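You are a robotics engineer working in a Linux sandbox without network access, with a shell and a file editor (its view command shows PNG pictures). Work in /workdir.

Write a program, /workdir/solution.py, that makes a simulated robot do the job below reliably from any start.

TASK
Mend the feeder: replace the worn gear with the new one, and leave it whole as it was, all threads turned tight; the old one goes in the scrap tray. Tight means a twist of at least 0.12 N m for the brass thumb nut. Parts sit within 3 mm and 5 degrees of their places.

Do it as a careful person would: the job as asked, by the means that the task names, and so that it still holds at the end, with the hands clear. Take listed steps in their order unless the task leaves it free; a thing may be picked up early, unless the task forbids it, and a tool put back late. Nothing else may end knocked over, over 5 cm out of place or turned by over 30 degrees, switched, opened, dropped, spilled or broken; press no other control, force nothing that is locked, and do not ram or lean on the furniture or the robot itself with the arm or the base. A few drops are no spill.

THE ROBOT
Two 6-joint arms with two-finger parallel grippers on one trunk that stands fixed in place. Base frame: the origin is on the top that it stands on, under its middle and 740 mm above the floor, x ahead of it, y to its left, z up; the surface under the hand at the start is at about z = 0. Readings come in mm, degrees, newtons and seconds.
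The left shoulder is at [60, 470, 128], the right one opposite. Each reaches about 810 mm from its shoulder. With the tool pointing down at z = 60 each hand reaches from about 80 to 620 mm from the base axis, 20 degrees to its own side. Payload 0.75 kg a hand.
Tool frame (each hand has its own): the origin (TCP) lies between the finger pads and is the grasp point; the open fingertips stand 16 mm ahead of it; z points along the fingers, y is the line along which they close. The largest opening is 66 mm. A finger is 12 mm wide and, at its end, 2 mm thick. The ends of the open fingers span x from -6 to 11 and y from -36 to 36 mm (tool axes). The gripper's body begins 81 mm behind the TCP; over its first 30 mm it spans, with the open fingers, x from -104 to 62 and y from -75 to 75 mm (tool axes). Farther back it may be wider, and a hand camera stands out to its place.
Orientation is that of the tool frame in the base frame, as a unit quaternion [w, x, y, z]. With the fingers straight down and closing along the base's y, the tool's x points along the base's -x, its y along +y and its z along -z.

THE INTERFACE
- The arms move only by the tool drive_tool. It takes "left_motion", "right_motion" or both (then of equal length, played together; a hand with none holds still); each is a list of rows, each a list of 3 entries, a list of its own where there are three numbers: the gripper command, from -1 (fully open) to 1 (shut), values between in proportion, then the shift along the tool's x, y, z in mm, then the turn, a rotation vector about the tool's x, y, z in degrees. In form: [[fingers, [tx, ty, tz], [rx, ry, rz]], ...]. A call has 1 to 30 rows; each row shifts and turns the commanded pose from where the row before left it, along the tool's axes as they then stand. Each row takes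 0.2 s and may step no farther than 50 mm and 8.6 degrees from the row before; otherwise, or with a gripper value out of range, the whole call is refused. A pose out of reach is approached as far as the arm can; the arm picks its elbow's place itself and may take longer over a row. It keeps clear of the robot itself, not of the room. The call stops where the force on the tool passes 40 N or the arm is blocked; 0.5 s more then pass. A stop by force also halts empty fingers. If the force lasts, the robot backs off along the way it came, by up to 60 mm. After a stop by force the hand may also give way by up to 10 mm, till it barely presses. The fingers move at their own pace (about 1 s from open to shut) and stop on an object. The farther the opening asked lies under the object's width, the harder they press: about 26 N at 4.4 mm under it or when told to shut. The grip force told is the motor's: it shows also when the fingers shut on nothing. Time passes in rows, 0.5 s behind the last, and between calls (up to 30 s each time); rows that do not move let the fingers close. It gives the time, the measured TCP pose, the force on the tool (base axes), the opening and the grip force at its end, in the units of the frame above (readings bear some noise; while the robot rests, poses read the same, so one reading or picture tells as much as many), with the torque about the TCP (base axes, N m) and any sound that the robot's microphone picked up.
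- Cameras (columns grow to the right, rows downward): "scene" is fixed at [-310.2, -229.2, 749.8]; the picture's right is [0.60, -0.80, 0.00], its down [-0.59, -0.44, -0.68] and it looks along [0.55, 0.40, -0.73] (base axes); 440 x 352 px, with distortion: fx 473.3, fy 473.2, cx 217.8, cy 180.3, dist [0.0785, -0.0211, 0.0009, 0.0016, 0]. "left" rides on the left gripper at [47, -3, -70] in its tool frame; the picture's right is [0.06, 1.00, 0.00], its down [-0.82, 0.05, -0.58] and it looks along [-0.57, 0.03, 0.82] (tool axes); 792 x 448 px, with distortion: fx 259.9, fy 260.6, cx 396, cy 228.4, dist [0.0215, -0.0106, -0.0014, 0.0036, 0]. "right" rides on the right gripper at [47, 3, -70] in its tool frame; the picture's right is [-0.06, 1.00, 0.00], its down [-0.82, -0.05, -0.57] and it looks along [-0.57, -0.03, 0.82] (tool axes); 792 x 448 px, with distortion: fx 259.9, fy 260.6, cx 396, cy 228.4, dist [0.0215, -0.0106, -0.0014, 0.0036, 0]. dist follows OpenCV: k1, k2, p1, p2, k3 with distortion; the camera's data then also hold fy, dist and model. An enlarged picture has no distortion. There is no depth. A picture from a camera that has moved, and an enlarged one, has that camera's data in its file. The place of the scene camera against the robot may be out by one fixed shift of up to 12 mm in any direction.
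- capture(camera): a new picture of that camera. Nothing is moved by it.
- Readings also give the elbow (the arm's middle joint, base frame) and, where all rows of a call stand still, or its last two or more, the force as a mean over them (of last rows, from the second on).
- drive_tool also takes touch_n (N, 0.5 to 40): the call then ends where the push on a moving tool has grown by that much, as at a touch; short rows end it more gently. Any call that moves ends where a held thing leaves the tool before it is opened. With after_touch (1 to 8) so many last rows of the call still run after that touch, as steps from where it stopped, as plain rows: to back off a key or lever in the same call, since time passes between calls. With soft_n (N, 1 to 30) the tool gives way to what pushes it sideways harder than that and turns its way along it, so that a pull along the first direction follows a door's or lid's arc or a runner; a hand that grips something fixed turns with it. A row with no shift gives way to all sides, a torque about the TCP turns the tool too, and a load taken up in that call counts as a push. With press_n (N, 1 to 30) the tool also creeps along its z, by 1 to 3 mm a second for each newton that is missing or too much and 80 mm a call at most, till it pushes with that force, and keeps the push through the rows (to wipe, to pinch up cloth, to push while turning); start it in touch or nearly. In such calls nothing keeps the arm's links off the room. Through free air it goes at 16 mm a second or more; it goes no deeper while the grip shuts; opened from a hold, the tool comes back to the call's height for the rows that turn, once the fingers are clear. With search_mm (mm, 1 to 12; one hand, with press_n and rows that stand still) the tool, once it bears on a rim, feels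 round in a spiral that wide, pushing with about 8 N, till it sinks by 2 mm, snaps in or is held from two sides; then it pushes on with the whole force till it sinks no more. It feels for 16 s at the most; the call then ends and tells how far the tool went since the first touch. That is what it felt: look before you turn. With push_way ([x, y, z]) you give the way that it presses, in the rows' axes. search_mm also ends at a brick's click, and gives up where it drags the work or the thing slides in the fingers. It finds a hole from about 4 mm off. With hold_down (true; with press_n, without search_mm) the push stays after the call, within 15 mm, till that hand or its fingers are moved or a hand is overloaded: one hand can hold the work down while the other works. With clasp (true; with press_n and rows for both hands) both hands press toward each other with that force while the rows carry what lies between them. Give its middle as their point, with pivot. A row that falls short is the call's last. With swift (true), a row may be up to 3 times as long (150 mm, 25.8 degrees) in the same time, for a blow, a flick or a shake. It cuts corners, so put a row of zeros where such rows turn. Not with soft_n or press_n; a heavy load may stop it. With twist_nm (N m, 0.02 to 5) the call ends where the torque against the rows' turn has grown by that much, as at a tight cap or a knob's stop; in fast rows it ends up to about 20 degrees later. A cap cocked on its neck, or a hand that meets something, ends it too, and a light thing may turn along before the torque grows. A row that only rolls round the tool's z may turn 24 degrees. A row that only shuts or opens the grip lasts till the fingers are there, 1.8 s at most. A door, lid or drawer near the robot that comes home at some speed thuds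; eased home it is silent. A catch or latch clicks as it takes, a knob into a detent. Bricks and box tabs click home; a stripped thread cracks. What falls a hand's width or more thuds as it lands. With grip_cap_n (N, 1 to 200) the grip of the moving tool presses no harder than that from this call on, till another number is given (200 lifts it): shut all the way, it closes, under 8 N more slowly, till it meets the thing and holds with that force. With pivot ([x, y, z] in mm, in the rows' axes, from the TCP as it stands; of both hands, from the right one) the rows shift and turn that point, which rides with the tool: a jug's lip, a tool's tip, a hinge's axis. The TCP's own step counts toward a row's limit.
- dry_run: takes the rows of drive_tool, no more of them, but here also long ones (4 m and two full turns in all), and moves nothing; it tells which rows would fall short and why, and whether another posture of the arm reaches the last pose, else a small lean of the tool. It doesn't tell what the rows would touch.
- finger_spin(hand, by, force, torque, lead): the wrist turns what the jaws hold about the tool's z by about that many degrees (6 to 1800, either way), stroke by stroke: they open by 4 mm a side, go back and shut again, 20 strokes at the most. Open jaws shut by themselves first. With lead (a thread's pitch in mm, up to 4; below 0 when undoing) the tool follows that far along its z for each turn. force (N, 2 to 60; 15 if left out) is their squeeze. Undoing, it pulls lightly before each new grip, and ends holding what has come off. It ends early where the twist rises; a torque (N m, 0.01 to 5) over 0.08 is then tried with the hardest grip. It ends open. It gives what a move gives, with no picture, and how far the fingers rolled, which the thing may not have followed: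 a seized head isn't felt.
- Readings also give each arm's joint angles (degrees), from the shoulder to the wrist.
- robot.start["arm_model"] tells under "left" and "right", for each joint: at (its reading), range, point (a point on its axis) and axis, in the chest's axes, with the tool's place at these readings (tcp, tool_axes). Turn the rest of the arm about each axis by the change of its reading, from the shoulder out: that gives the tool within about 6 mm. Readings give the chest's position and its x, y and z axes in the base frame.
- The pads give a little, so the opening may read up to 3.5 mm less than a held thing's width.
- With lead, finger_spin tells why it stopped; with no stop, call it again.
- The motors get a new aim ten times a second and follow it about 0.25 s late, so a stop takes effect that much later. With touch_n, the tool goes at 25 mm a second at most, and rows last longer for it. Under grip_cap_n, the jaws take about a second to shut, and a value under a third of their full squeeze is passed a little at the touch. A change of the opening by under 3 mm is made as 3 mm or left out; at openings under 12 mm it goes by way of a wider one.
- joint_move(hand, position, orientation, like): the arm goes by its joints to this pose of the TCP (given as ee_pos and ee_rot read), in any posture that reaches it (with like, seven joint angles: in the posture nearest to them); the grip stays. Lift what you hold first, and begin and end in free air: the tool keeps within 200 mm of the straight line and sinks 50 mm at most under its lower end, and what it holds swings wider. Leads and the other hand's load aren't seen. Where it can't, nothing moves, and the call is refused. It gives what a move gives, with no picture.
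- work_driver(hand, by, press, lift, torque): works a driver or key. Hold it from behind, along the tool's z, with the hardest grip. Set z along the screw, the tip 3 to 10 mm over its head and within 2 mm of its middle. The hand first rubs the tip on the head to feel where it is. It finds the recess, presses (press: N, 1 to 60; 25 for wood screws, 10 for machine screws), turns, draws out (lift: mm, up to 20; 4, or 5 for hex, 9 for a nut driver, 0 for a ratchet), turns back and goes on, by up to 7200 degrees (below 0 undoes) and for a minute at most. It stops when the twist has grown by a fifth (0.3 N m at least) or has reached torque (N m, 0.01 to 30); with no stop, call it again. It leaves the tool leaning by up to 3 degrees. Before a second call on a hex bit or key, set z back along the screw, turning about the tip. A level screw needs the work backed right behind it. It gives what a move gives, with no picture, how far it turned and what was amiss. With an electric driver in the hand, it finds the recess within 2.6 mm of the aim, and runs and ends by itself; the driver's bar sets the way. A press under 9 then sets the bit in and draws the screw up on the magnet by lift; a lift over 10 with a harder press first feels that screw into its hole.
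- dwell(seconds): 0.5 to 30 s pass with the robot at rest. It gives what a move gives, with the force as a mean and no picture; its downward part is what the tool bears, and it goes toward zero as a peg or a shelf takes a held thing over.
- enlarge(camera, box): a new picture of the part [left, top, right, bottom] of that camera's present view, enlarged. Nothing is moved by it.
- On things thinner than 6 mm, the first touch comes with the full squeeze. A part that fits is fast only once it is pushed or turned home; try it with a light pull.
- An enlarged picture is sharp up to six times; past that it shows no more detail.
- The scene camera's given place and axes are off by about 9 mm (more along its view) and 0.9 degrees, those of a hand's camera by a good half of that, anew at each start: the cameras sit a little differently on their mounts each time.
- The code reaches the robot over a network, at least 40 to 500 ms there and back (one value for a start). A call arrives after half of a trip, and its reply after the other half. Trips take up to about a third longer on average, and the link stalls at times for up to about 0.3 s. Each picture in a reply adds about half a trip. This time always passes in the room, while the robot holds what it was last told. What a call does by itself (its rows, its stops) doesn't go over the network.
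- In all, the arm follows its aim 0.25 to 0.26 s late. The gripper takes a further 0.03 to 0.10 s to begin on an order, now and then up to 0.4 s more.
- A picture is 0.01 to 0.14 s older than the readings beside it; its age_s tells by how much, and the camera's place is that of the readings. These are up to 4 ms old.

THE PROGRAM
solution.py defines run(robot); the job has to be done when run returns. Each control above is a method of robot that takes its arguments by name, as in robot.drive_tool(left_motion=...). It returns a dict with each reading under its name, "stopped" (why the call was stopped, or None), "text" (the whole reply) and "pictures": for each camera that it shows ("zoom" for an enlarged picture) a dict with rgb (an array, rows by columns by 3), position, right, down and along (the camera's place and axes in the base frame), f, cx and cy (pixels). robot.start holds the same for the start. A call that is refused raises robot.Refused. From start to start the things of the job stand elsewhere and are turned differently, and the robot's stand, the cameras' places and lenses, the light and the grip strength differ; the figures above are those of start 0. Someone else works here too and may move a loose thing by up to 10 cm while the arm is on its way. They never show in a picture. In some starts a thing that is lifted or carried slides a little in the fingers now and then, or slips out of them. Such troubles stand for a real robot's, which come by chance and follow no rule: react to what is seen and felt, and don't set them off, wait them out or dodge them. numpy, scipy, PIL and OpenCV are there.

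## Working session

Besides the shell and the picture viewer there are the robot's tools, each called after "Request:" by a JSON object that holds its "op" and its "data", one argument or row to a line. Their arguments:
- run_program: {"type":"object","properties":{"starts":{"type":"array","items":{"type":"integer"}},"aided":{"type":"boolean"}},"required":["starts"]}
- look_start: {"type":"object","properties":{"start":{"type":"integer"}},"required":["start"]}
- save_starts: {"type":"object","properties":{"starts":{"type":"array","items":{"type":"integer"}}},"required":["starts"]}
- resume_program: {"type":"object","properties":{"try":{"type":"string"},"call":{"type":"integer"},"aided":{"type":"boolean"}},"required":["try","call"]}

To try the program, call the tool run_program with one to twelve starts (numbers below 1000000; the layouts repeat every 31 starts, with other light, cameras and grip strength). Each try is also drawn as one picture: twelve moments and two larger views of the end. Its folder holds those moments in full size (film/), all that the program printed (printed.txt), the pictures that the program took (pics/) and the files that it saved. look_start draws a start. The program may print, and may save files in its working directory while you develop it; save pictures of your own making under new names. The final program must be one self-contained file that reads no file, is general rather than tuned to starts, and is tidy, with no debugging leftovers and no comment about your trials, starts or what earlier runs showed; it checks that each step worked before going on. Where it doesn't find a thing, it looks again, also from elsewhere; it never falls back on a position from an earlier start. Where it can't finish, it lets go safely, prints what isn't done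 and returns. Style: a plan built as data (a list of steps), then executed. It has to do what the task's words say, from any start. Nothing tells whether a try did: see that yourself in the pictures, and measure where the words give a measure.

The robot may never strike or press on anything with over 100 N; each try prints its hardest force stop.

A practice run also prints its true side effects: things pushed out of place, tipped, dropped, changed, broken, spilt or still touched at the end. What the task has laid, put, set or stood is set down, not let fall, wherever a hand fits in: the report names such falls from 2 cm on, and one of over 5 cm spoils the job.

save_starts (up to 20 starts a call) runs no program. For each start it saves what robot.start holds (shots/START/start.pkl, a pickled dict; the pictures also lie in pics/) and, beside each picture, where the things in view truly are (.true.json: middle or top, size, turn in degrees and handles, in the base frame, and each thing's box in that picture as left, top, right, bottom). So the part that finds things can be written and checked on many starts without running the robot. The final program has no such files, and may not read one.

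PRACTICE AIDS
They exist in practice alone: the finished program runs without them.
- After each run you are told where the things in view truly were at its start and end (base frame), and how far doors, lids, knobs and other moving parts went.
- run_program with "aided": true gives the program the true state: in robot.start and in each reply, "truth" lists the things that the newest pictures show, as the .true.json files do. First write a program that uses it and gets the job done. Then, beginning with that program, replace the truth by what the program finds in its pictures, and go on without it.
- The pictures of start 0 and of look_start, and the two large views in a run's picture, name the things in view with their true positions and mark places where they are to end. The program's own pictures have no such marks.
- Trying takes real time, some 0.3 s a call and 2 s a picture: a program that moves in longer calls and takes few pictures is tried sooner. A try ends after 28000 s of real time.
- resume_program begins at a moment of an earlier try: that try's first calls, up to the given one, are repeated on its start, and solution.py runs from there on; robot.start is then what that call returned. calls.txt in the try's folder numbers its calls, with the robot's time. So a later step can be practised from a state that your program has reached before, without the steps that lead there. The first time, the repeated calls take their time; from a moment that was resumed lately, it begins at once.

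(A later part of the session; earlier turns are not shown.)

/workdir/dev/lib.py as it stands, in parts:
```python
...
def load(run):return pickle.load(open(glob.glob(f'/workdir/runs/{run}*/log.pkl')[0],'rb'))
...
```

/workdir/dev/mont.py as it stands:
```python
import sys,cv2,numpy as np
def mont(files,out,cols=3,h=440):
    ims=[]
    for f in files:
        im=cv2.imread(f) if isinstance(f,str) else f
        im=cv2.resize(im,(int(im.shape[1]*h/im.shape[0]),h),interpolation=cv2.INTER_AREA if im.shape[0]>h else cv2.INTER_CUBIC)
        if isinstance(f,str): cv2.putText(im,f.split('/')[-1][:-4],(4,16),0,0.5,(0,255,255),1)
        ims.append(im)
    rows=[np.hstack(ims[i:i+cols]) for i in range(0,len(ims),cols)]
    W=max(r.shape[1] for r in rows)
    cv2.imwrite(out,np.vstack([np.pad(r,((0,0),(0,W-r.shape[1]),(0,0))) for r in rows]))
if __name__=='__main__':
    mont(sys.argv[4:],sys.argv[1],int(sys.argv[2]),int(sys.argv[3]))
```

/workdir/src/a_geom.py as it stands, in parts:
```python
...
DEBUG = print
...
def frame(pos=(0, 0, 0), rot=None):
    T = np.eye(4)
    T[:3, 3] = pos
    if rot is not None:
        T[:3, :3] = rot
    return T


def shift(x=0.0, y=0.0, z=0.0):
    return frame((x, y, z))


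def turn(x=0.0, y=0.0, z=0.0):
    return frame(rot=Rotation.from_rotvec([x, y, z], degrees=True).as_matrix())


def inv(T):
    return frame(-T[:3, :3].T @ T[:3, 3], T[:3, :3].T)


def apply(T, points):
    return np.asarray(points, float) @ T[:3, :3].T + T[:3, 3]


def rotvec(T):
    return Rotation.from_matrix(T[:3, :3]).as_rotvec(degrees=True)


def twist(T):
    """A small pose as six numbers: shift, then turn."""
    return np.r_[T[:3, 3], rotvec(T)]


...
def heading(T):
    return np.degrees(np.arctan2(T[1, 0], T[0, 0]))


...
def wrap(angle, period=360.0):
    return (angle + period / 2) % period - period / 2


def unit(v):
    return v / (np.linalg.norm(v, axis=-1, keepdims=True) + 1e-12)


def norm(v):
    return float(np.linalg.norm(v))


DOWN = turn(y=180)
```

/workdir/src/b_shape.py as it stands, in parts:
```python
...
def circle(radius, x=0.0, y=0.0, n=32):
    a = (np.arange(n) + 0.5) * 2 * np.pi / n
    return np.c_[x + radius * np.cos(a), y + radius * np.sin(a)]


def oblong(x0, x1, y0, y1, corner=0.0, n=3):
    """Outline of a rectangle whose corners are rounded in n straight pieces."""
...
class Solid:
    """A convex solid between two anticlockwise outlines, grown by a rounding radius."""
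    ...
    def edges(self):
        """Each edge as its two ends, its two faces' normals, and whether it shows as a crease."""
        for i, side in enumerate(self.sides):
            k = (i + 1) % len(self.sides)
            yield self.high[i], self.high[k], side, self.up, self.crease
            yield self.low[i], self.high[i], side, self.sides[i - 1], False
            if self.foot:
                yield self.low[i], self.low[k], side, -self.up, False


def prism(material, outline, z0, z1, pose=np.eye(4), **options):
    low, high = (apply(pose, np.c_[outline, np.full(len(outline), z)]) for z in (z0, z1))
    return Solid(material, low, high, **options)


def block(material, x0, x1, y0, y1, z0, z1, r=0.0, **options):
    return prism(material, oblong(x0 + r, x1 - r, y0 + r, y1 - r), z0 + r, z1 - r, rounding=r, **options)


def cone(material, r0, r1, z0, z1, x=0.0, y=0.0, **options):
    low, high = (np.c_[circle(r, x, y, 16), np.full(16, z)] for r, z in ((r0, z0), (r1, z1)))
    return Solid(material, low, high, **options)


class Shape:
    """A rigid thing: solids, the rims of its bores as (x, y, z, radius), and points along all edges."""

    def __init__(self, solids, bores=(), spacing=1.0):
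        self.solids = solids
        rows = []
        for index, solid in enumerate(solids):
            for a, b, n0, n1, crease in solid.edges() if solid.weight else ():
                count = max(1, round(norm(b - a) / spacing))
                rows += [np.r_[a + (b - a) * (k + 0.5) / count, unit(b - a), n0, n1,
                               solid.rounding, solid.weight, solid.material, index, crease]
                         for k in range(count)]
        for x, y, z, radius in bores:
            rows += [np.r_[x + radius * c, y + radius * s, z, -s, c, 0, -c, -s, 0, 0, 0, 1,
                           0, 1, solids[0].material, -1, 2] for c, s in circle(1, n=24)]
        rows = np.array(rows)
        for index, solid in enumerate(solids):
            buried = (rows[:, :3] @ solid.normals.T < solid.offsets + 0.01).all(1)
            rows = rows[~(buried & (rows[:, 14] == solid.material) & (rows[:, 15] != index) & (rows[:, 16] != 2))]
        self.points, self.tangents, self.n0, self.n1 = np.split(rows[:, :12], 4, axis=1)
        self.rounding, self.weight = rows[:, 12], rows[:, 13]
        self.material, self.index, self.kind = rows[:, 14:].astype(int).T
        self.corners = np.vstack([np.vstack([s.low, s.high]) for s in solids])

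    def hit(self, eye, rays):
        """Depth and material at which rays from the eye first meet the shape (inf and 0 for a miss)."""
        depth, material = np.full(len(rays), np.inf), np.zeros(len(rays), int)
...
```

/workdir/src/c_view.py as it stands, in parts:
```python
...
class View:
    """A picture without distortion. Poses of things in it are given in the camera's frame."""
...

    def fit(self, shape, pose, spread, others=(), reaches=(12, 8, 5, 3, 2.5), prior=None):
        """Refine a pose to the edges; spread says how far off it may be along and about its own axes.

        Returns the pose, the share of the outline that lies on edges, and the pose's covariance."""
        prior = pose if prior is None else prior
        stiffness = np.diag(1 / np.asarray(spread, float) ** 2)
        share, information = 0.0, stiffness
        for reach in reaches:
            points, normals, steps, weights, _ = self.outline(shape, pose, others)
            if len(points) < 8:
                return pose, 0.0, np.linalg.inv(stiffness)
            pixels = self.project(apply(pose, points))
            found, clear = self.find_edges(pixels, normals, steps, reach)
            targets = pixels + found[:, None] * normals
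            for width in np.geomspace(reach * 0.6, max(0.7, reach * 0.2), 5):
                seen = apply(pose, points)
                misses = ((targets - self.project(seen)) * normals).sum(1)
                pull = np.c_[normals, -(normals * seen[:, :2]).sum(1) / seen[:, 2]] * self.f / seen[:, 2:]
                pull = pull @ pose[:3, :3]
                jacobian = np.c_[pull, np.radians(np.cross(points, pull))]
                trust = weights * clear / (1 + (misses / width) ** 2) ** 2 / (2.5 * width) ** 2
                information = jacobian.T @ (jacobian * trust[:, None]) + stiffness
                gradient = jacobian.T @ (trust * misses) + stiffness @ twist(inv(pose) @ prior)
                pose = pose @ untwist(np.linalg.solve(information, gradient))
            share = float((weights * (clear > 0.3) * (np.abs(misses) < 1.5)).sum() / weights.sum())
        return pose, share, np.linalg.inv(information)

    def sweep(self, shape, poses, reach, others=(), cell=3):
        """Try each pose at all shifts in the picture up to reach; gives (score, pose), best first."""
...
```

View /workdir/tmp/m.png

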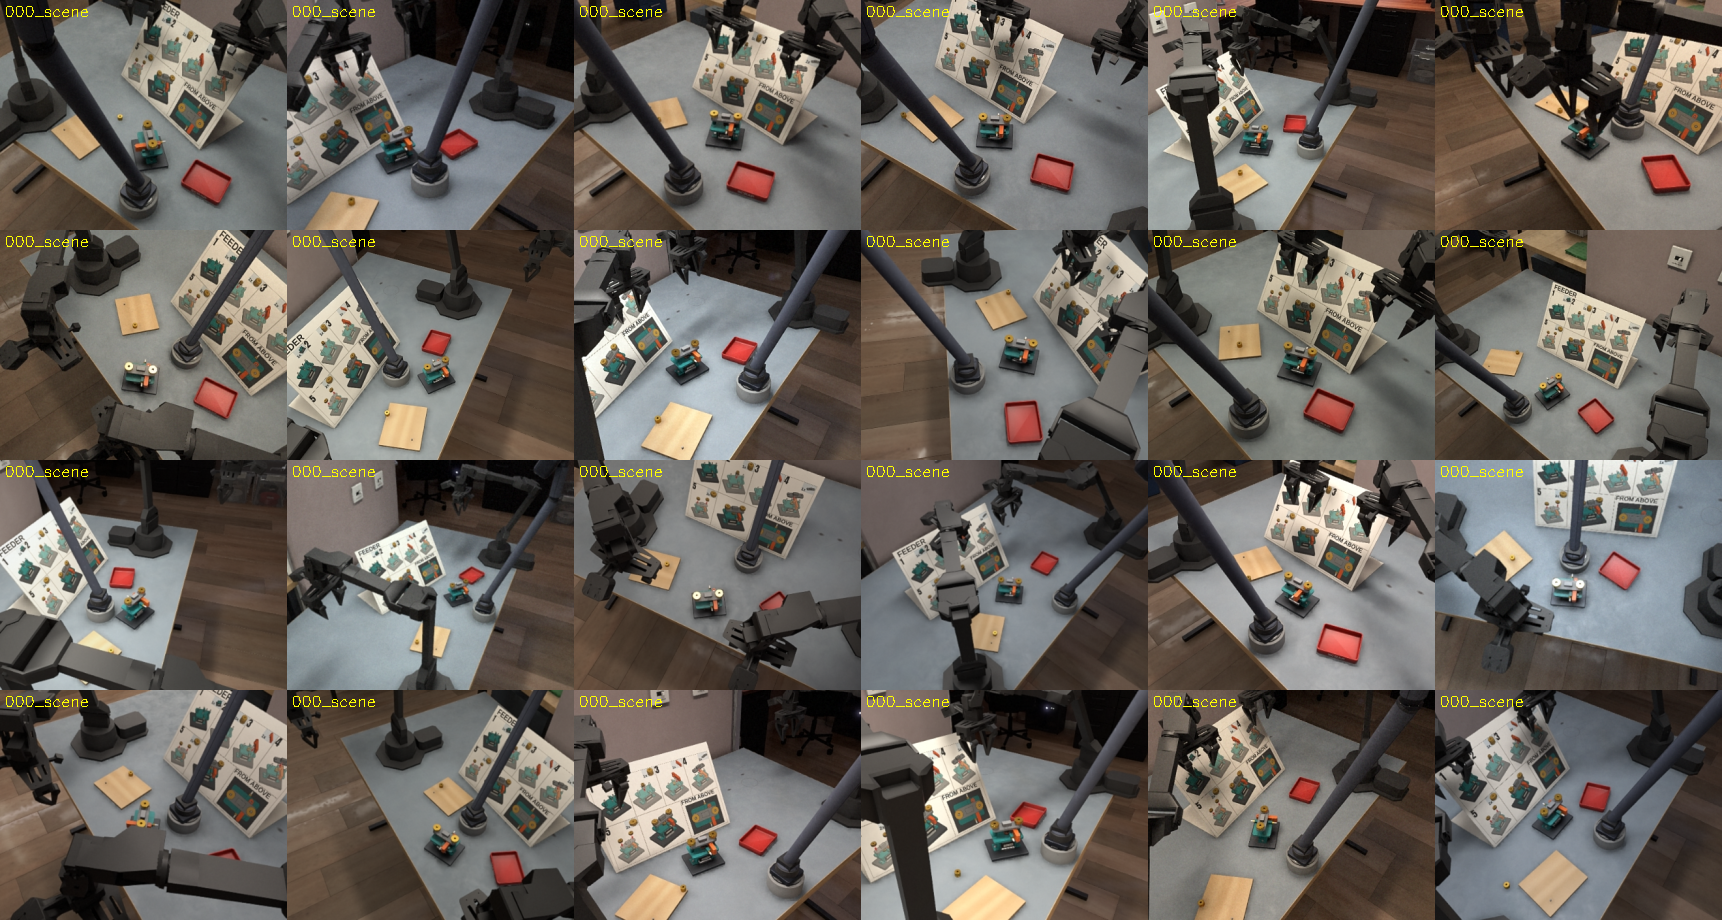

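```bash
cd /workdir
cat > src/b_things.py <<'E'


# The feeder's frame: origin on the table under the shaft, x along the cover towards the lever.
# A part's frame: origin at the foot of its bore (the cover: between its bores), axes as when fitted.

def feeder_shape():
    solids = [block("black", -55.3, 55.3, -45.25, 45.25, 0, 10.4, 1.5, foot=False),
              prism("teal", oblong(-43, 43, -29, 29, 6), 52, 58),
              block("teal", -29, 29, -15, 15, 14, 52, weight=0),
              block("teal", -47, 47, -15, 15, 10, 14, weight=0),
              block("teal", 28, 34, -25, -17, 58, 66.5, weight=0)]
    for x, y, top in ((0, 0, 72.1), (20, 19, 77.3)):
        solids += [prism("teal", circle(2.5, x, y, 8), 58, top - 1, weight=0),
                   prism("steel", circle(1.8, x, y, 16), top - 0.2, top)]
    for side in (1, -1):
        outward = shift(8, 0, 63.4) @ turn(x=-90 * side)
        solids += [block("teal", 3.2, 12.4, *sorted([12.5 * side, 29 * side]), 58, 67.8, 0.7),
                   prism("brass", circle(4, n=6), 29, 33, outward, weight=0),
                   prism("white", circle(1.8, n=16), 33, 43.1, outward),
                   prism("teal", circle(6, 35 * side), 58, 80.2, crease=True),
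                   prism("steel", circle(3, 35 * side, n=16), 80, 90.5),
                   cone("steel", 3, 2.05, 90.5, 92.4, 35 * side, crease=True)]
    return Shape(solids)


def finger_shape(opening):
    """The ends of both fingers in the tool's frame."""
    root = np.array([[16.6, 22.1, -30], [-13, 22.1, -30], [-19.1, 4.5, -30], [16.6, 4.5, -30]])
    tip = np.array([[7.4, 1.8, 16.1], [-2.5, 1.8, 16.1], [-2.5, 0, 16.1], [7.4, 0, 16.1]])
    root, tip = root + [0, opening / 2, 0], tip + [0, opening / 2, 0]
    return Shape([Solid("finger", root, tip, foot=False),
                  Solid("finger", (root * [1, -1, 1])[::-1], (tip * [1, -1, 1])[::-1], foot=False)], spacing=0.6)


def nut_shape(wheel):
    return Shape(wheel + [prism("brass", circle(7.4), 0, 5, crease=True)],
                 [(0, 0, 14, 3.3, 1), (0, 0, 0, 3.3, -1)], spacing=0.5)


def gear_shape(material):
    return Shape([prism(material, circle(8), 0, 14, crease=True)], [(0, 0, 14, 2.73, 1), (0, 0, 0, 2.73, -1)], 0.5)


FEEDER = feeder_shape()
TRAY = Shape([prism("red", oblong(-55, 55, -45, 45, 8), 0, 22)], spacing=2)
NUT = nut_shape([prism("brass", circle(12.1), 5, 14, crease=True)])
FLUTED_NUT = nut_shape([prism("brass", circle(12.45, n=6), 5, 14, turn(z=15 * k), crease=True) for k in range(4)])
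COVER = Shape([prism("grey", oblong(-43, 43, -15, 15, 6.2, 2), 0, 6), block("grey", -13, 13, -7, 7, 4, 18, 1.5)],
              [(x, 0, z, 3.56, way) for x in (35, -35) for z, way in ((6, 1), (0, -1))])
LEVER = Shape([prism("orange", oblong(-6, 6, -63, 7, 4), 0, 20), prism("orange", oblong(-16, 0, -26, -12, 3), 15, 20),
               prism("steel", circle(2.35, -3.6, -19, 16), 20, 20.3),
               prism("steel", circle(5.5, -3.6, -19, 16), 3, 8, weight=0)],
              [(0, 0, 20, 2.9, 1), (0, 0, 0, 2.9, -1)])
E
python3 - <<'E'
s=open('src/b_shape.py').read()
s=s.replace('''as (x, y, z, radius), and''','''as (x, y, z, radius, up or down), and''')
s=s.replace('''for x, y, z, radius in bores:
            rows += [np.r_[x + radius * c, y + radius * s, z, -s, c, 0, -c, -s, 0, 0, 0, 1,''','''for x, y, z, radius, way in bores:
            rows += [np.r_[x + radius * c, y + radius * s, z, -s, c, 0, -c, -s, 0, 0, 0, way,''')
s=s.replace('''            if self.foot:
                yield self.low[i], self.low[k], side, -self.up, False''','''            if self.foot:
                yield self.low[i], self.low[k], side, -self.up, self.crease''')
open('src/b_shape.py','w').write(s)

s=open('src/c_view.py').read()
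a=s.index('    def fit(');b=s.index('        share, information = 0.0')
s=s[:a]+'''    def fit(self, shape, pose, spread, others=(), reaches=(12, 8, 5, 3, 2.5), prior=None, about=np.eye(4)):
        """Refine a pose to the edges; spread says how far off it may be along and about the axes of "about".

        Returns the pose, the share of the outline that lies on edges, and the pose's covariance."""
        prior = pose if prior is None else prior
        carry = np.kron(np.eye(2), about[:3, :3].T)
        carry[:3, 3:] = np.radians(about[:3, :3].T @ np.cross(np.eye(3), about[:3, 3]).T)
        stiffness = carry.T @ np.diag(1 / np.asarray(spread, float) ** 2) @ carry
'''+s[b:]
s+='''
    def locate(self, shape, guesses, slack, spread, others=(), about=np.eye(4), keep=2):
        """The best fit from guesses that may be off by slack (mm) across the line of sight."""
        scale = self.f / apply(guesses[0], shape.corners.mean(0))[2]
        cell = int(np.clip(scale * shape.size / 70, 2, 6))
        starts = [pose for _, pose in self.sweep(shape, guesses, slack * scale, others, cell)[:keep]]
        reaches = [*np.geomspace(4 * cell, 3, 4), 2.5]
        fits = [self.fit(shape, pose, spread, others, reaches, about=about) for pose in starts or guesses[:1]]
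        return max(fits, key=lambda fit: fit[1])
'''
open('src/c_view.py','w').write(s)
s=open('src/b_shape.py').read()
s=s.replace('''for s in solids])

    def hit''','''for s in solids])
        self.size = np.ptp(self.corners, axis=0).max()

    def hit''')
open('src/b_shape.py','w').write(s)
E
cat > src/d_arm.py <<'E'


# ---------------------------------------------------------------- one arm

JOINTS = [0, 1, 3, 4, 5, 6]          # the readings list a seventh joint that does not move
WIDEST = 66.0
FINGERTIP = 16.1
FULL_GRIP = 200


class Trouble(Exception):
    """A step did not work out."""


class Dropped(Trouble):
    """What a hand held has left it."""


class Arm:
    """Kinematics and closed-loop motion. Poses are the tool's true ones, as far as the camera has told."""

    def __init__(self, robot, side):
        self.robot, self.side = robot, side
        self.sign = 1 if side == "left" else -1
        model = robot.start["arm_model"][side]
        self.zero, self.limits, self.pivots, self.axes = (
            np.array(model[key], float)[JOINTS] for key in ("at", "range", "point", "axis"))
        self.axes = unit(self.axes)
        self.limits = self.limits + [4, -4]
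        self.limits[2, 0] += 24                                          # the elbow stays bent
        self.chest = shift(*robot.start["chest position"])
        tool = Rotation.from_matrix(np.array(model["tool_axes"]).T).as_matrix()
        self.tool = frame(robot.start[side + "_ee_pos"] - self.chest[:3, 3], tool)
        self.shoulder = apply(self.chest, self.pivots[1])
        self.lens = View(robot.start["pictures"][side])
        self.camera = inv(self.chest @ self.tool) @ self.lens.pose       # in the tool's frame
        self.bias = np.zeros(6)                                          # true minus read joint angles
        self.bias_spread = np.array([1.0, 1.0, 1.5, 2.5, 2.5, 1.5])
        self.play = np.array([0.1, 0.6, 0.4, 0.15, 0.15, 0.15])          # half width of the friction's dead band
        self.slack = np.zeros(6)                                         # where the aim lies in that band
        self.asked, self.held = WIDEST, None
        self.read(robot.start)
        self.aim = self.joints.copy()

    def forward(self, joints):
        """The tool's pose at these joint angles, and its motion (mm, degrees) per degree of each."""
        T, axes, pivots = self.chest, [], []
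        turns = Rotation.from_rotvec(self.axes * (joints - self.zero)[:, None], degrees=True).as_matrix()
        for axis, pivot, R in zip(self.axes, self.pivots, turns):
            axes.append(T[:3, :3] @ axis)
            pivots.append(apply(T, pivot))
            T = T @ frame(pivot - R @ pivot, R)
        T, axes = T @ self.tool, np.array(axes)
        return T, np.vstack([np.radians(np.cross(axes, T[:3, 3] - pivots)).T, axes.T])

    @staticmethod
    def gap(goal, pose):
        return np.r_[goal[:3, 3] - pose[:3, 3], rotvec(goal @ inv(pose))]

    def inverse(self, goal, joints):
        """Joint angles near the given ones that reach the goal, or None."""
        for _ in range(30):
            pose, jacobian = self.forward(joints)
            step = np.linalg.lstsq(jacobian, self.gap(goal, pose), rcond=None)[0]
            joints = joints + step * min(1, 25 / (np.abs(step[:5]).max() + 1e-9))
            if np.abs(step).max() < 1e-2:
                return joints
        return None

    def posture(self, goal):
        """Joint angles within their ranges that reach the goal with the elbow up, or None."""
        way = goal[:3, 3] - self.shoulder
        joints = np.array([np.degrees(np.arctan2(-self.sign * way[1], way[0])), 15, 85, 0, 80, 0])
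        joints[5] = -self.sign * heading(inv(self.forward(joints)[0]) @ goal)
        joints = self.inverse(goal, joints)
        if joints is None:
            return None
        joints[5] = wrap(joints[5])
        inside = (joints - self.bias > self.limits[:, 0]) & (joints - self.bias < self.limits[:, 1])
        return joints if inside.all() else None

    def read(self, reply):
        w, x, y, z = reply[self.side + "_ee_rot"]
        told = frame(reply[self.side + "_ee_pos"], Rotation.from_quat([x, y, z, w]).as_matrix())
        joints = np.array(reply[self.side + "_joint angles"])[JOINTS]
        pose, jacobian = self.forward(joints)
        self.joints = joints + np.linalg.lstsq(np.vstack([jacobian, np.eye(6)]),
                                               np.r_[self.gap(told, pose), np.zeros(6)], rcond=None)[0]
        self.opening = reply[self.side + "_grip_width"]
        self.push = reply[self.side + "_force"][2]
        self.torque = reply[self.side + "_wrist_torque"][2]

    @property
    def pose(self):
        return self.forward(self.joints + self.bias)[0]

    @property
    def eye(self):
        return self.pose @ self.camera

    def send(self, steps, aim, **options):
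        """Play rows that end at this aim. Returns why the robot stopped early, if it did."""
        rows = [[1 - 2 * self.asked / WIDEST, step[:3], step[3:]] for step in np.round(steps, 4).tolist()]
        joints = self.joints
        reply = self.robot.drive_tool(**{self.side + "_motion": rows}, **options)
        self.read(reply)
        self.slack = np.clip(self.slack + (aim - self.aim) - (self.joints - joints), -self.play, self.play)
        self.aim = aim.copy()
        if reply["stopped"]:
            DEBUG("    STOPPED", reply["stopped"], self.pose[:3, 3])
            self.aim, self.slack = self.joints.copy(), np.zeros(6)
        if self.held and self.opening < self.held.pinch - 3:
            raise Dropped(f"the {self.held.name} slipped out of the fingers")
        return reply["stopped"]

    def drive(self, aims, **options):
        """Play joint aims, one a row where a row can go that far."""
        path, steps = [self.aim], []
        for aim in aims:
            last = path[-1]
            whole = twist(inv(self.forward(last)[0]) @ self.forward(aim)[0])
            count = int(max(norm(whole[:3]) / 48, norm(whole[3:]) / 8.3)) + 1
            path += [last + (aim - last) * (k + 1) / count for k in range(count)]
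        poses = [self.forward(aim)[0] for aim in path]
        steps = [twist(inv(a) @ b) for a, b in zip(poses, poses[1:])]
        for first in range(0, len(steps), 30):
            stopped = self.send(steps[first:first + 30], path[min(first + 30, len(steps))], **options)
            if stopped:
                return stopped
        return None

    def follow(self, path, **options):
        """Drive along read joint angles; each aim leads its joint by the friction's dead band."""
        aims, slack, previous = [], self.slack, self.joints
        for joints in path:
            change = joints - previous
            slack = slack + (np.sign(change) * self.play - slack) * (np.abs(change) / 0.12).clip(0, 1)
            aims.append(joints + (self.aim - self.joints) + (slack - self.slack))
            previous = joints
        return self.drive(aims, **options)

    def line(self, goals, speed):
        """Read joint angles along straight ways through the goals, at up to speed mm a row."""
        joints, path = self.joints + self.bias, []
        for goal in goals:
            begin, final = self.forward(joints)[0], self.inverse(goal, joints)
            if final is None:
                raise Trouble("a place is out of reach")
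            way, spin = goal[:3, 3] - begin[:3, 3], rotvec(inv(begin) @ goal)
            if abs(final[5]) > 180:
                spin = spin - 360 * unit(spin)
            count = int(np.ceil(max(norm(way) / speed, norm(spin) / 7.5, 1)))
            for k in np.arange(1, count + 1) / count:
                joints = self.inverse(shift(*(k * way)) @ begin @ turn(*(k * spin)), joints)
                if joints is None:
                    raise Trouble("a place is out of reach")
                path.append(joints - self.bias)
        return path

    def move(self, *goals, speed=30.0):
        if self.follow(self.line(goals, speed)):
            raise Trouble(f"the {self.side} arm met something on its way")

    def rise(self, height, speed=6.0):
        self.move(shift(z=height) @ self.pose, speed=speed)

    def lower(self, floor, force=5.0, step=2.0):
        """Go down until something bears the hand with that force, or the TCP is at floor. True at a touch."""
        free, short = None, 0.0
        while self.pose[2, 3] > floor:
            height = self.pose[2, 3]
            if self.follow(self.line([shift(z=-step) @ self.pose], step)):
                return True
            sunk = height - self.pose[2, 3]
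            short = max(0.0, short + step - sunk) if sunk < step / 2 else 0.0
            free = min(self.push, 6.0) if free is None else free
            DEBUG("    lower", self.pose[:3, 3], self.push)
            if (short > 0 and self.push > max(free, 2.0) + force) or self.push > free + 3 * force or short > 14:
                return True
        return False

    def ease(self):
        """Take back the push that lies beyond the joints' friction."""
        jacobian = self.forward(self.aim)[1]
        back = np.clip((self.push - 4) / 3, 0, 5)
        self.drive([self.aim + np.linalg.lstsq(jacobian, [0, 0, back, 0, 0, 0], rcond=None)[0]])

    def settle(self, goal, point=(0, 0, 12), across=0.8, along=2.0, tilt=1.0, tries=10):
        """Nudge the tool until its point is at the goal's; small errors are left to the light joints."""
        start = self.aim - self.joints
        for attempt in range(tries + 1):
            pose, jacobian = self.forward(self.joints + self.bias)
            miss = self.gap(goal @ shift(*point), pose @ shift(*point))
            good = norm(miss[:2]) < across and abs(miss[2]) < along and norm(miss[3:]) < tilt
            blocked = (np.abs(self.aim - self.joints - start) > 2 * self.play + 1.0).any()
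            if good or blocked or attempt == tries:
                DEBUG("    settle", attempt, "blocked" * int(blocked), miss) if not good else 0
                return miss
            jacobian[:3] += np.radians(np.cross(jacobian[3:].T, pose[:3, :3] @ point)).T
            care = np.array([4 / across, 4 / across, 1.5 / along, 1 / tilt, 1 / tilt, 2 / tilt])
            effort = np.diag([0.5, 4, 2, 1, 0.5, 0.5])
            for frozen in ([1, 2], [1], []):
                free = [j for j in range(6) if j not in frozen]
                step = np.zeros(6)
                step[free] = np.linalg.lstsq(np.vstack([jacobian * care[:, None], 0.3 * effort])[:, free],
                                             np.r_[miss * care, np.zeros(6)], rcond=None)[0]
                left = miss - jacobian @ step
                if abs(left[2]) < 0.8 * along and norm(left[3:]) < 0.7 * tilt:
                    break
            self.follow([self.joints + step] * 2)

    def roll(self, degrees, step=24.0, **options):
        """Turn the wrist alone, clockwise as seen from behind the tool."""
        count = int(np.ceil(abs(degrees) / step))
        for rows in np.array_split(np.full(count, degrees / count), (count + 29) // 30):
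            aim = self.aim - [0, 0, 0, 0, 0, self.sign * rows.sum()]
            stopped = self.send([[0, 0, 0, 0, 0, angle] for angle in rows], aim, **options)
            if stopped:
                return stopped
        return None

    def grip(self, opening, force=FULL_GRIP):
        """Open or shut the fingers and wait until they stand still."""
        self.asked, self.held = opening, None
        self.drive([self.aim], grip_cap_n=force)

    def measure_play(self):
        """Rock the joints to and fro in free air to find their dead bands."""
        middle, swing, lags = self.aim.copy(), np.array([1.0, 2.0, -2.0, 1.5, 1.5, 1.5]), []
        for way in (1, -1, 1, -1, 1):
            self.drive([self.aim + (middle + way * swing - self.aim) * k / 3 for k in (1, 2, 3, 3)])
            lags.append(way * np.sign(swing) * (self.aim - self.joints))
        self.play = np.clip(0.9 * np.mean(lags[1:], 0), 0.05, [0.3, 1.2, 0.9, 0.4, 0.4, 0.3])
        self.slack = np.sign(swing) * self.play
        DEBUG("play", self.play)
E
cat > dev/an15.py <<'E'
from lib import *
class R:start=pickle.load(open('/workdir/shots/2/start.pkl','rb'))
for s in('left','right'):
    a=Arm(R,s)
    for yaw in(0,60,-100):
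        t=time.time();G=shift(160,0,120)@turn(z=yaw)@DOWN;q=a.posture(G);print(s,yaw,q,'%.4f'%(time.time()-t),a.forward(q)[1][3:,5]@G[:3,2])
    print(a.shoulder,a.posture(shift(0,a.sign*100,30)@DOWN),a.posture(shift(100,a.sign*330,30)@DOWN),a.posture(shift(150,a.sign*300,300)@DOWN))
E
python3 dev/an15.py
```

```text
left 0 [77.97 25.98 74.03  0.05 80.   77.93] 0.0014 -0.9999996868134955
left 60 [ 77.99  25.98  74.04   0.03  79.96 137.94] 0.0012 -0.9999996868134955
left -100 [ 77.98  26.03  73.95  -0.01  80.07 -22.06] 0.0012 -0.9999996868134954
[ 60. 470. 128.] [ 99.2   14.13 111.55   0.06  54.32  99.13] [ 74.01 -27.29 157.19   0.06  50.11  73.94] [ 62.07 -29.61 103.9    0.05 105.74  62.04]
right 0 [77.99 26.02 73.91  0.04 80.07 77.94] 0.0013 0.9999996817363737
right 60 [78.   26.   73.93  0.01 80.1  17.95] 0.0013 0.999999681736374Traceback (most recent call last):
  File "/workdir/dev/an15.py", line 6, in <module>
    t=time.time();G=shift(160,0,120)@turn(z=yaw)@DOWN;q=a.posture(G);print(s,yaw,q,'%.4f'%(time.time()-t),a.forward(q)[1][3:,5]@G[:3,2])
                                                                                                          ~~~~~~~~~^^^
  File "/workdir/src/d_arm.py", line 48, in forward
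    turns = Rotation.from_rotvec(self.axes * (joints - self.zero)[:, None], degrees=True).as_matrix()
                                              ~~~~~~~^~~~~~~~~~~
TypeError: unsupported operand type(s) for -: 'NoneType' and 'float'
```

```bash
cd /workdir; ls; ls src dev runs; wc -l src/*.py dev/*.py
```

```text
dev
pics
runs
shots
solution.py
src
start0
tmp
dev:
__pycache__
an1.py
an10.py
an11.py
an12.py
an13.py
an14.py
an15.py
an2.py
an3.py
an4.py
an5.py
an6.py
an7.py
an8.py
an9.py
ba.py
build.py
lib.py
mont.py
sheet.py
x1.py
x2.py
x3.py
xh.py
xl.py

runs:
002_start1
004_start0
005_start14
005_start2
005_start22
005_start23
005_start4
005_start8
006_start4
007_start4
008_start2
009_start2
010_start2
011_start2
012_start2
012_start4
013_start2
014_start2
015_start2
016_start2

src:
a_geom.py
b_shape.py
b_things.py
c_view.py
d_arm.py
e_see.py
   67 src/a_geom.py
  110 src/b_shape.py
   53 src/b_things.py
  178 src/c_view.py
  235 src/d_arm.py
   62 src/e_see.py
   17 dev/an1.py
   22 dev/an10.py
    8 dev/an11.py
    4 dev/an12.py
    6 dev/an13.py
   30 dev/an14.py
    7 dev/an15.py
   10 dev/an2.py
   15 dev/an3.py
   43 dev/an4.py
   32 dev/an5.py
   20 dev/an6.py
   15 dev/an7.py
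    9 dev/an8.py
   31 dev/an9.py
   46 dev/ba.py
    5 dev/build.py
   38 dev/lib.py
   13 dev/mont.py
   14 dev/sheet.py
   45 dev/x1.py
   64 dev/x2.py
   15 dev/x3.py
   44 dev/xh.py
   70 dev/xl.py
 1328 total
```

```bash
cd /workdir; cat src/a_geom.py src/b_shape.py src/b_things.py
```

```text
import cv2
import numpy as np
from scipy.spatial.transform import Rotation
DEBUG = print


# ---------------------------------------------------------------- geometry (mm, degrees)

def frame(pos=(0, 0, 0), rot=None):
    T = np.eye(4)
    T[:3, 3] = pos
    if rot is not None:
        T[:3, :3] = rot
    return T


def shift(x=0.0, y=0.0, z=0.0):
    return frame((x, y, z))


def turn(x=0.0, y=0.0, z=0.0):
    return frame(rot=Rotation.from_rotvec([x, y, z], degrees=True).as_matrix())


def inv(T):
    return frame(-T[:3, :3].T @ T[:3, 3], T[:3, :3].T)


def apply(T, points):
    return np.asarray(points, float) @ T[:3, :3].T + T[:3, 3]


def rotvec(T):
    return Rotation.from_matrix(T[:3, :3]).as_rotvec(degrees=True)


def twist(T):
    """A small pose as six numbers: shift, then turn."""
    return np.r_[T[:3, 3], rotvec(T)]


def untwist(v):
    return shift(*v[:3]) @ turn(*v[3:])


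def heading(T):
    return np.degrees(np.arctan2(T[1, 0], T[0, 0]))


def lean(T):
    """Angle between a pose's z axis and the z axis of the frame that it is given in."""
    return np.degrees(np.arccos(np.clip(T[2, 2], -1, 1)))


def wrap(angle, period=360.0):
    return (angle + period / 2) % period - period / 2


def unit(v):
    return v / (np.linalg.norm(v, axis=-1, keepdims=True) + 1e-12)


def norm(v):
    return float(np.linalg.norm(v))


DOWN = turn(y=180)


# ---------------------------------------------------------------- shapes of the things

# Each material with the colours in which it may show; "rest" is whatever lies behind.
COLOURS = {
    "rest": [(130, 137, 143), (215, 175, 125)],
    "black": [(50, 50, 55)],
    "finger": [(28, 26, 25)],
    "teal": [(35, 115, 110)],
    "orange": [(200, 95, 50)],
    "red": [(175, 45, 42)],
    "wood": [(215, 175, 125)],
    "grey": [(85, 85, 88), (175, 175, 180)],
    "worn": [(60, 55, 52), (140, 132, 125)],
    "steel": [(70, 70, 70), (200, 200, 200)],
    "white": [(215, 212, 205)],
    "brass": [(150, 110, 30), (255, 250, 215)],
    "hole": [(35, 24, 10)],
}
MATERIALS = list(COLOURS)


def circle(radius, x=0.0, y=0.0, n=32):
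    a = (np.arange(n) + 0.5) * 2 * np.pi / n
    return np.c_[x + radius * np.cos(a), y + radius * np.sin(a)]


def oblong(x0, x1, y0, y1, corner=0.0, n=3):
    """Outline of a rectangle whose corners are rounded in n straight pieces."""
    if corner <= 0:
        return np.array([[x1, y1], [x0, y1], [x0, y0], [x1, y0]], float)
    centres = oblong(x0 + corner, x1 - corner, y0 + corner, y1 - corner)
    return np.array([c + corner * np.array([np.cos(a), np.sin(a)]) for k, c in enumerate(centres)
                     for a in (k + np.arange(n + 1) / n) * np.pi / 2])


class Solid:
    """A convex solid between two anticlockwise outlines, grown by a rounding radius."""

    def __init__(self, material, low, high, rounding=0.0, weight=1.0, crease=False, foot=True):
        self.material = MATERIALS.index(material)
        self.low, self.high, self.rounding = low, high, rounding
        self.weight, self.crease, self.foot = weight, crease, foot
        following = np.roll(low, -1, 0), np.roll(high, -1, 0)
        self.sides = unit(np.cross(following[0] - high, following[1] - low))
        self.up = unit(np.cross(high, following[1]).sum(0))
        self.normals = np.vstack([self.sides, self.up, -self.up])
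        self.offsets = (self.normals @ np.vstack([low, high]).T).max(1) + 0.8 * rounding

    def edges(self):
        """Each edge as its two ends, its two faces' normals, and whether it shows as a crease."""
        for i, side in enumerate(self.sides):
            k = (i + 1) % len(self.sides)
            yield self.high[i], self.high[k], side, self.up, self.crease
            yield self.low[i], self.high[i], side, self.sides[i - 1], False
            if self.foot:
                yield self.low[i], self.low[k], side, -self.up, self.crease


def prism(material, outline, z0, z1, pose=np.eye(4), **options):
    low, high = (apply(pose, np.c_[outline, np.full(len(outline), z)]) for z in (z0, z1))
    return Solid(material, low, high, **options)


def block(material, x0, x1, y0, y1, z0, z1, r=0.0, **options):
    return prism(material, oblong(x0 + r, x1 - r, y0 + r, y1 - r), z0 + r, z1 - r, rounding=r, **options)


def cone(material, r0, r1, z0, z1, x=0.0, y=0.0, **options):
    low, high = (np.c_[circle(r, x, y, 16), np.full(16, z)] for r, z in ((r0, z0), (r1, z1)))
    return Solid(material, low, high, **options)


class Shape:
    """A rigid thing: solids, the rims of its bores as (x, y, z, radius, up or down), and points along all edges."""

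    def __init__(self, solids, bores=(), spacing=1.0):
        self.solids = solids
        rows = []
        for index, solid in enumerate(solids):
            for a, b, n0, n1, crease in solid.edges() if solid.weight else ():
                count = max(1, round(norm(b - a) / spacing))
                rows += [np.r_[a + (b - a) * (k + 0.5) / count, unit(b - a), n0, n1,
                               solid.rounding, solid.weight, solid.material, index, crease]
                         for k in range(count)]
        for x, y, z, radius, way in bores:
            rows += [np.r_[x + radius * c, y + radius * s, z, -s, c, 0, -c, -s, 0, 0, 0, way,
                           0, 1, solids[0].material, -1, 2] for c, s in circle(1, n=24)]
        rows = np.array(rows)
        for index, solid in enumerate(solids):
            buried = (rows[:, :3] @ solid.normals.T < solid.offsets + 0.01).all(1)
            rows = rows[~(buried & (rows[:, 14] == solid.material) & (rows[:, 15] != index) & (rows[:, 16] != 2))]
        self.points, self.tangents, self.n0, self.n1 = np.split(rows[:, :12], 4, axis=1)
        self.rounding, self.weight = rows[:, 12], rows[:, 13]
        self.material, self.index, self.kind = rows[:, 14:].astype(int).T
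        self.corners = np.vstack([np.vstack([s.low, s.high]) for s in solids])
        self.size = np.ptp(self.corners, axis=0).max()

    def hit(self, eye, rays):
        """Depth and material at which rays from the eye first meet the shape (inf and 0 for a miss)."""
        depth, material = np.full(len(rays), np.inf), np.zeros(len(rays), int)
        for solid in self.solids:
            slope = rays @ solid.normals.T
            slope[np.abs(slope) < 1e-9] = 1e-9
            t = (solid.offsets - solid.normals @ eye) / slope
            enter, leave = np.where(slope < 0, t, 0).max(1), np.where(slope > 0, t, np.inf).min(1)
            nearer = (enter < leave) & (enter < depth)
            depth[nearer], material[nearer] = enter[nearer], solid.material
        return depth, material


# The feeder's frame: origin on the table under the shaft, x along the cover towards the lever.
# A part's frame: origin at the foot of its bore (the cover: between its bores), axes as when fitted.

def feeder_shape():
    solids = [block("black", -55.3, 55.3, -45.25, 45.25, 0, 10.4, 1.5, foot=False),
              prism("teal", oblong(-43, 43, -29, 29, 6), 52, 58),
              block("teal", -29, 29, -15, 15, 14, 52, weight=0),
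              block("teal", -47, 47, -15, 15, 10, 14, weight=0),
              block("teal", 28, 34, -25, -17, 58, 66.5, weight=0)]
    for x, y, top in ((0, 0, 72.1), (20, 19, 77.3)):
        solids += [prism("teal", circle(2.5, x, y, 8), 58, top - 1, weight=0),
                   prism("steel", circle(1.8, x, y, 16), top - 0.2, top)]
    for side in (1, -1):
        outward = shift(8, 0, 63.4) @ turn(x=-90 * side)
        solids += [block("teal", 3.2, 12.4, *sorted([12.5 * side, 29 * side]), 58, 67.8, 0.7),
                   prism("brass", circle(4, n=6), 29, 33, outward, weight=0),
                   prism("white", circle(1.8, n=16), 33, 43.1, outward),
                   prism("teal", circle(6, 35 * side), 58, 80.2, crease=True),
                   prism("steel", circle(3, 35 * side, n=16), 80, 90.5),
                   cone("steel", 3, 2.05, 90.5, 92.4, 35 * side, crease=True)]
    return Shape(solids)


def finger_shape(opening):
    """The ends of both fingers in the tool's frame."""
    root = np.array([[16.6, 22.1, -30], [-13, 22.1, -30], [-19.1, 4.5, -30], [16.6, 4.5, -30]])
    tip = np.array([[7.4, 1.8, 16.1], [-2.5, 1.8, 16.1], [-2.5, 0, 16.1], [7.4, 0, 16.1]])
    root, tip = root + [0, opening / 2, 0], tip + [0, opening / 2, 0]
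    return Shape([Solid("finger", root, tip, foot=False),
                  Solid("finger", (root * [1, -1, 1])[::-1], (tip * [1, -1, 1])[::-1], foot=False)], spacing=0.6)


def nut_shape(wheel):
    return Shape(wheel + [prism("brass", circle(7.4), 0, 5, crease=True)],
                 [(0, 0, 14, 3.3, 1), (0, 0, 0, 3.3, -1)], spacing=0.5)


def gear_shape(material):
    return Shape([prism(material, circle(8), 0, 14, crease=True)], [(0, 0, 14, 2.73, 1), (0, 0, 0, 2.73, -1)], 0.5)


FEEDER = feeder_shape()
TRAY = Shape([prism("red", oblong(-55, 55, -45, 45, 8), 0, 22)], spacing=2)
NUT = nut_shape([prism("brass", circle(12.1), 5, 14, crease=True)])
FLUTED_NUT = nut_shape([prism("brass", circle(12.45, n=6), 5, 14, turn(z=15 * k), crease=True) for k in range(4)])
COVER = Shape([prism("grey", oblong(-43, 43, -15, 15, 6.2, 2), 0, 6), block("grey", -13, 13, -7, 7, 4, 18, 1.5)],
              [(x, 0, z, 3.56, way) for x in (35, -35) for z, way in ((6, 1), (0, -1))])
LEVER = Shape([prism("orange", oblong(-6, 6, -63, 7, 4), 0, 20), prism("orange", oblong(-16, 0, -26, -12, 3), 15, 20),
               prism("steel", circle(2.35, -3.6, -19, 16), 20, 20.3),
               prism("steel", circle(5.5, -3.6, -19, 16), 3, 8, weight=0)],
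              [(0, 0, 20, 2.9, 1), (0, 0, 0, 2.9, -1)])
```

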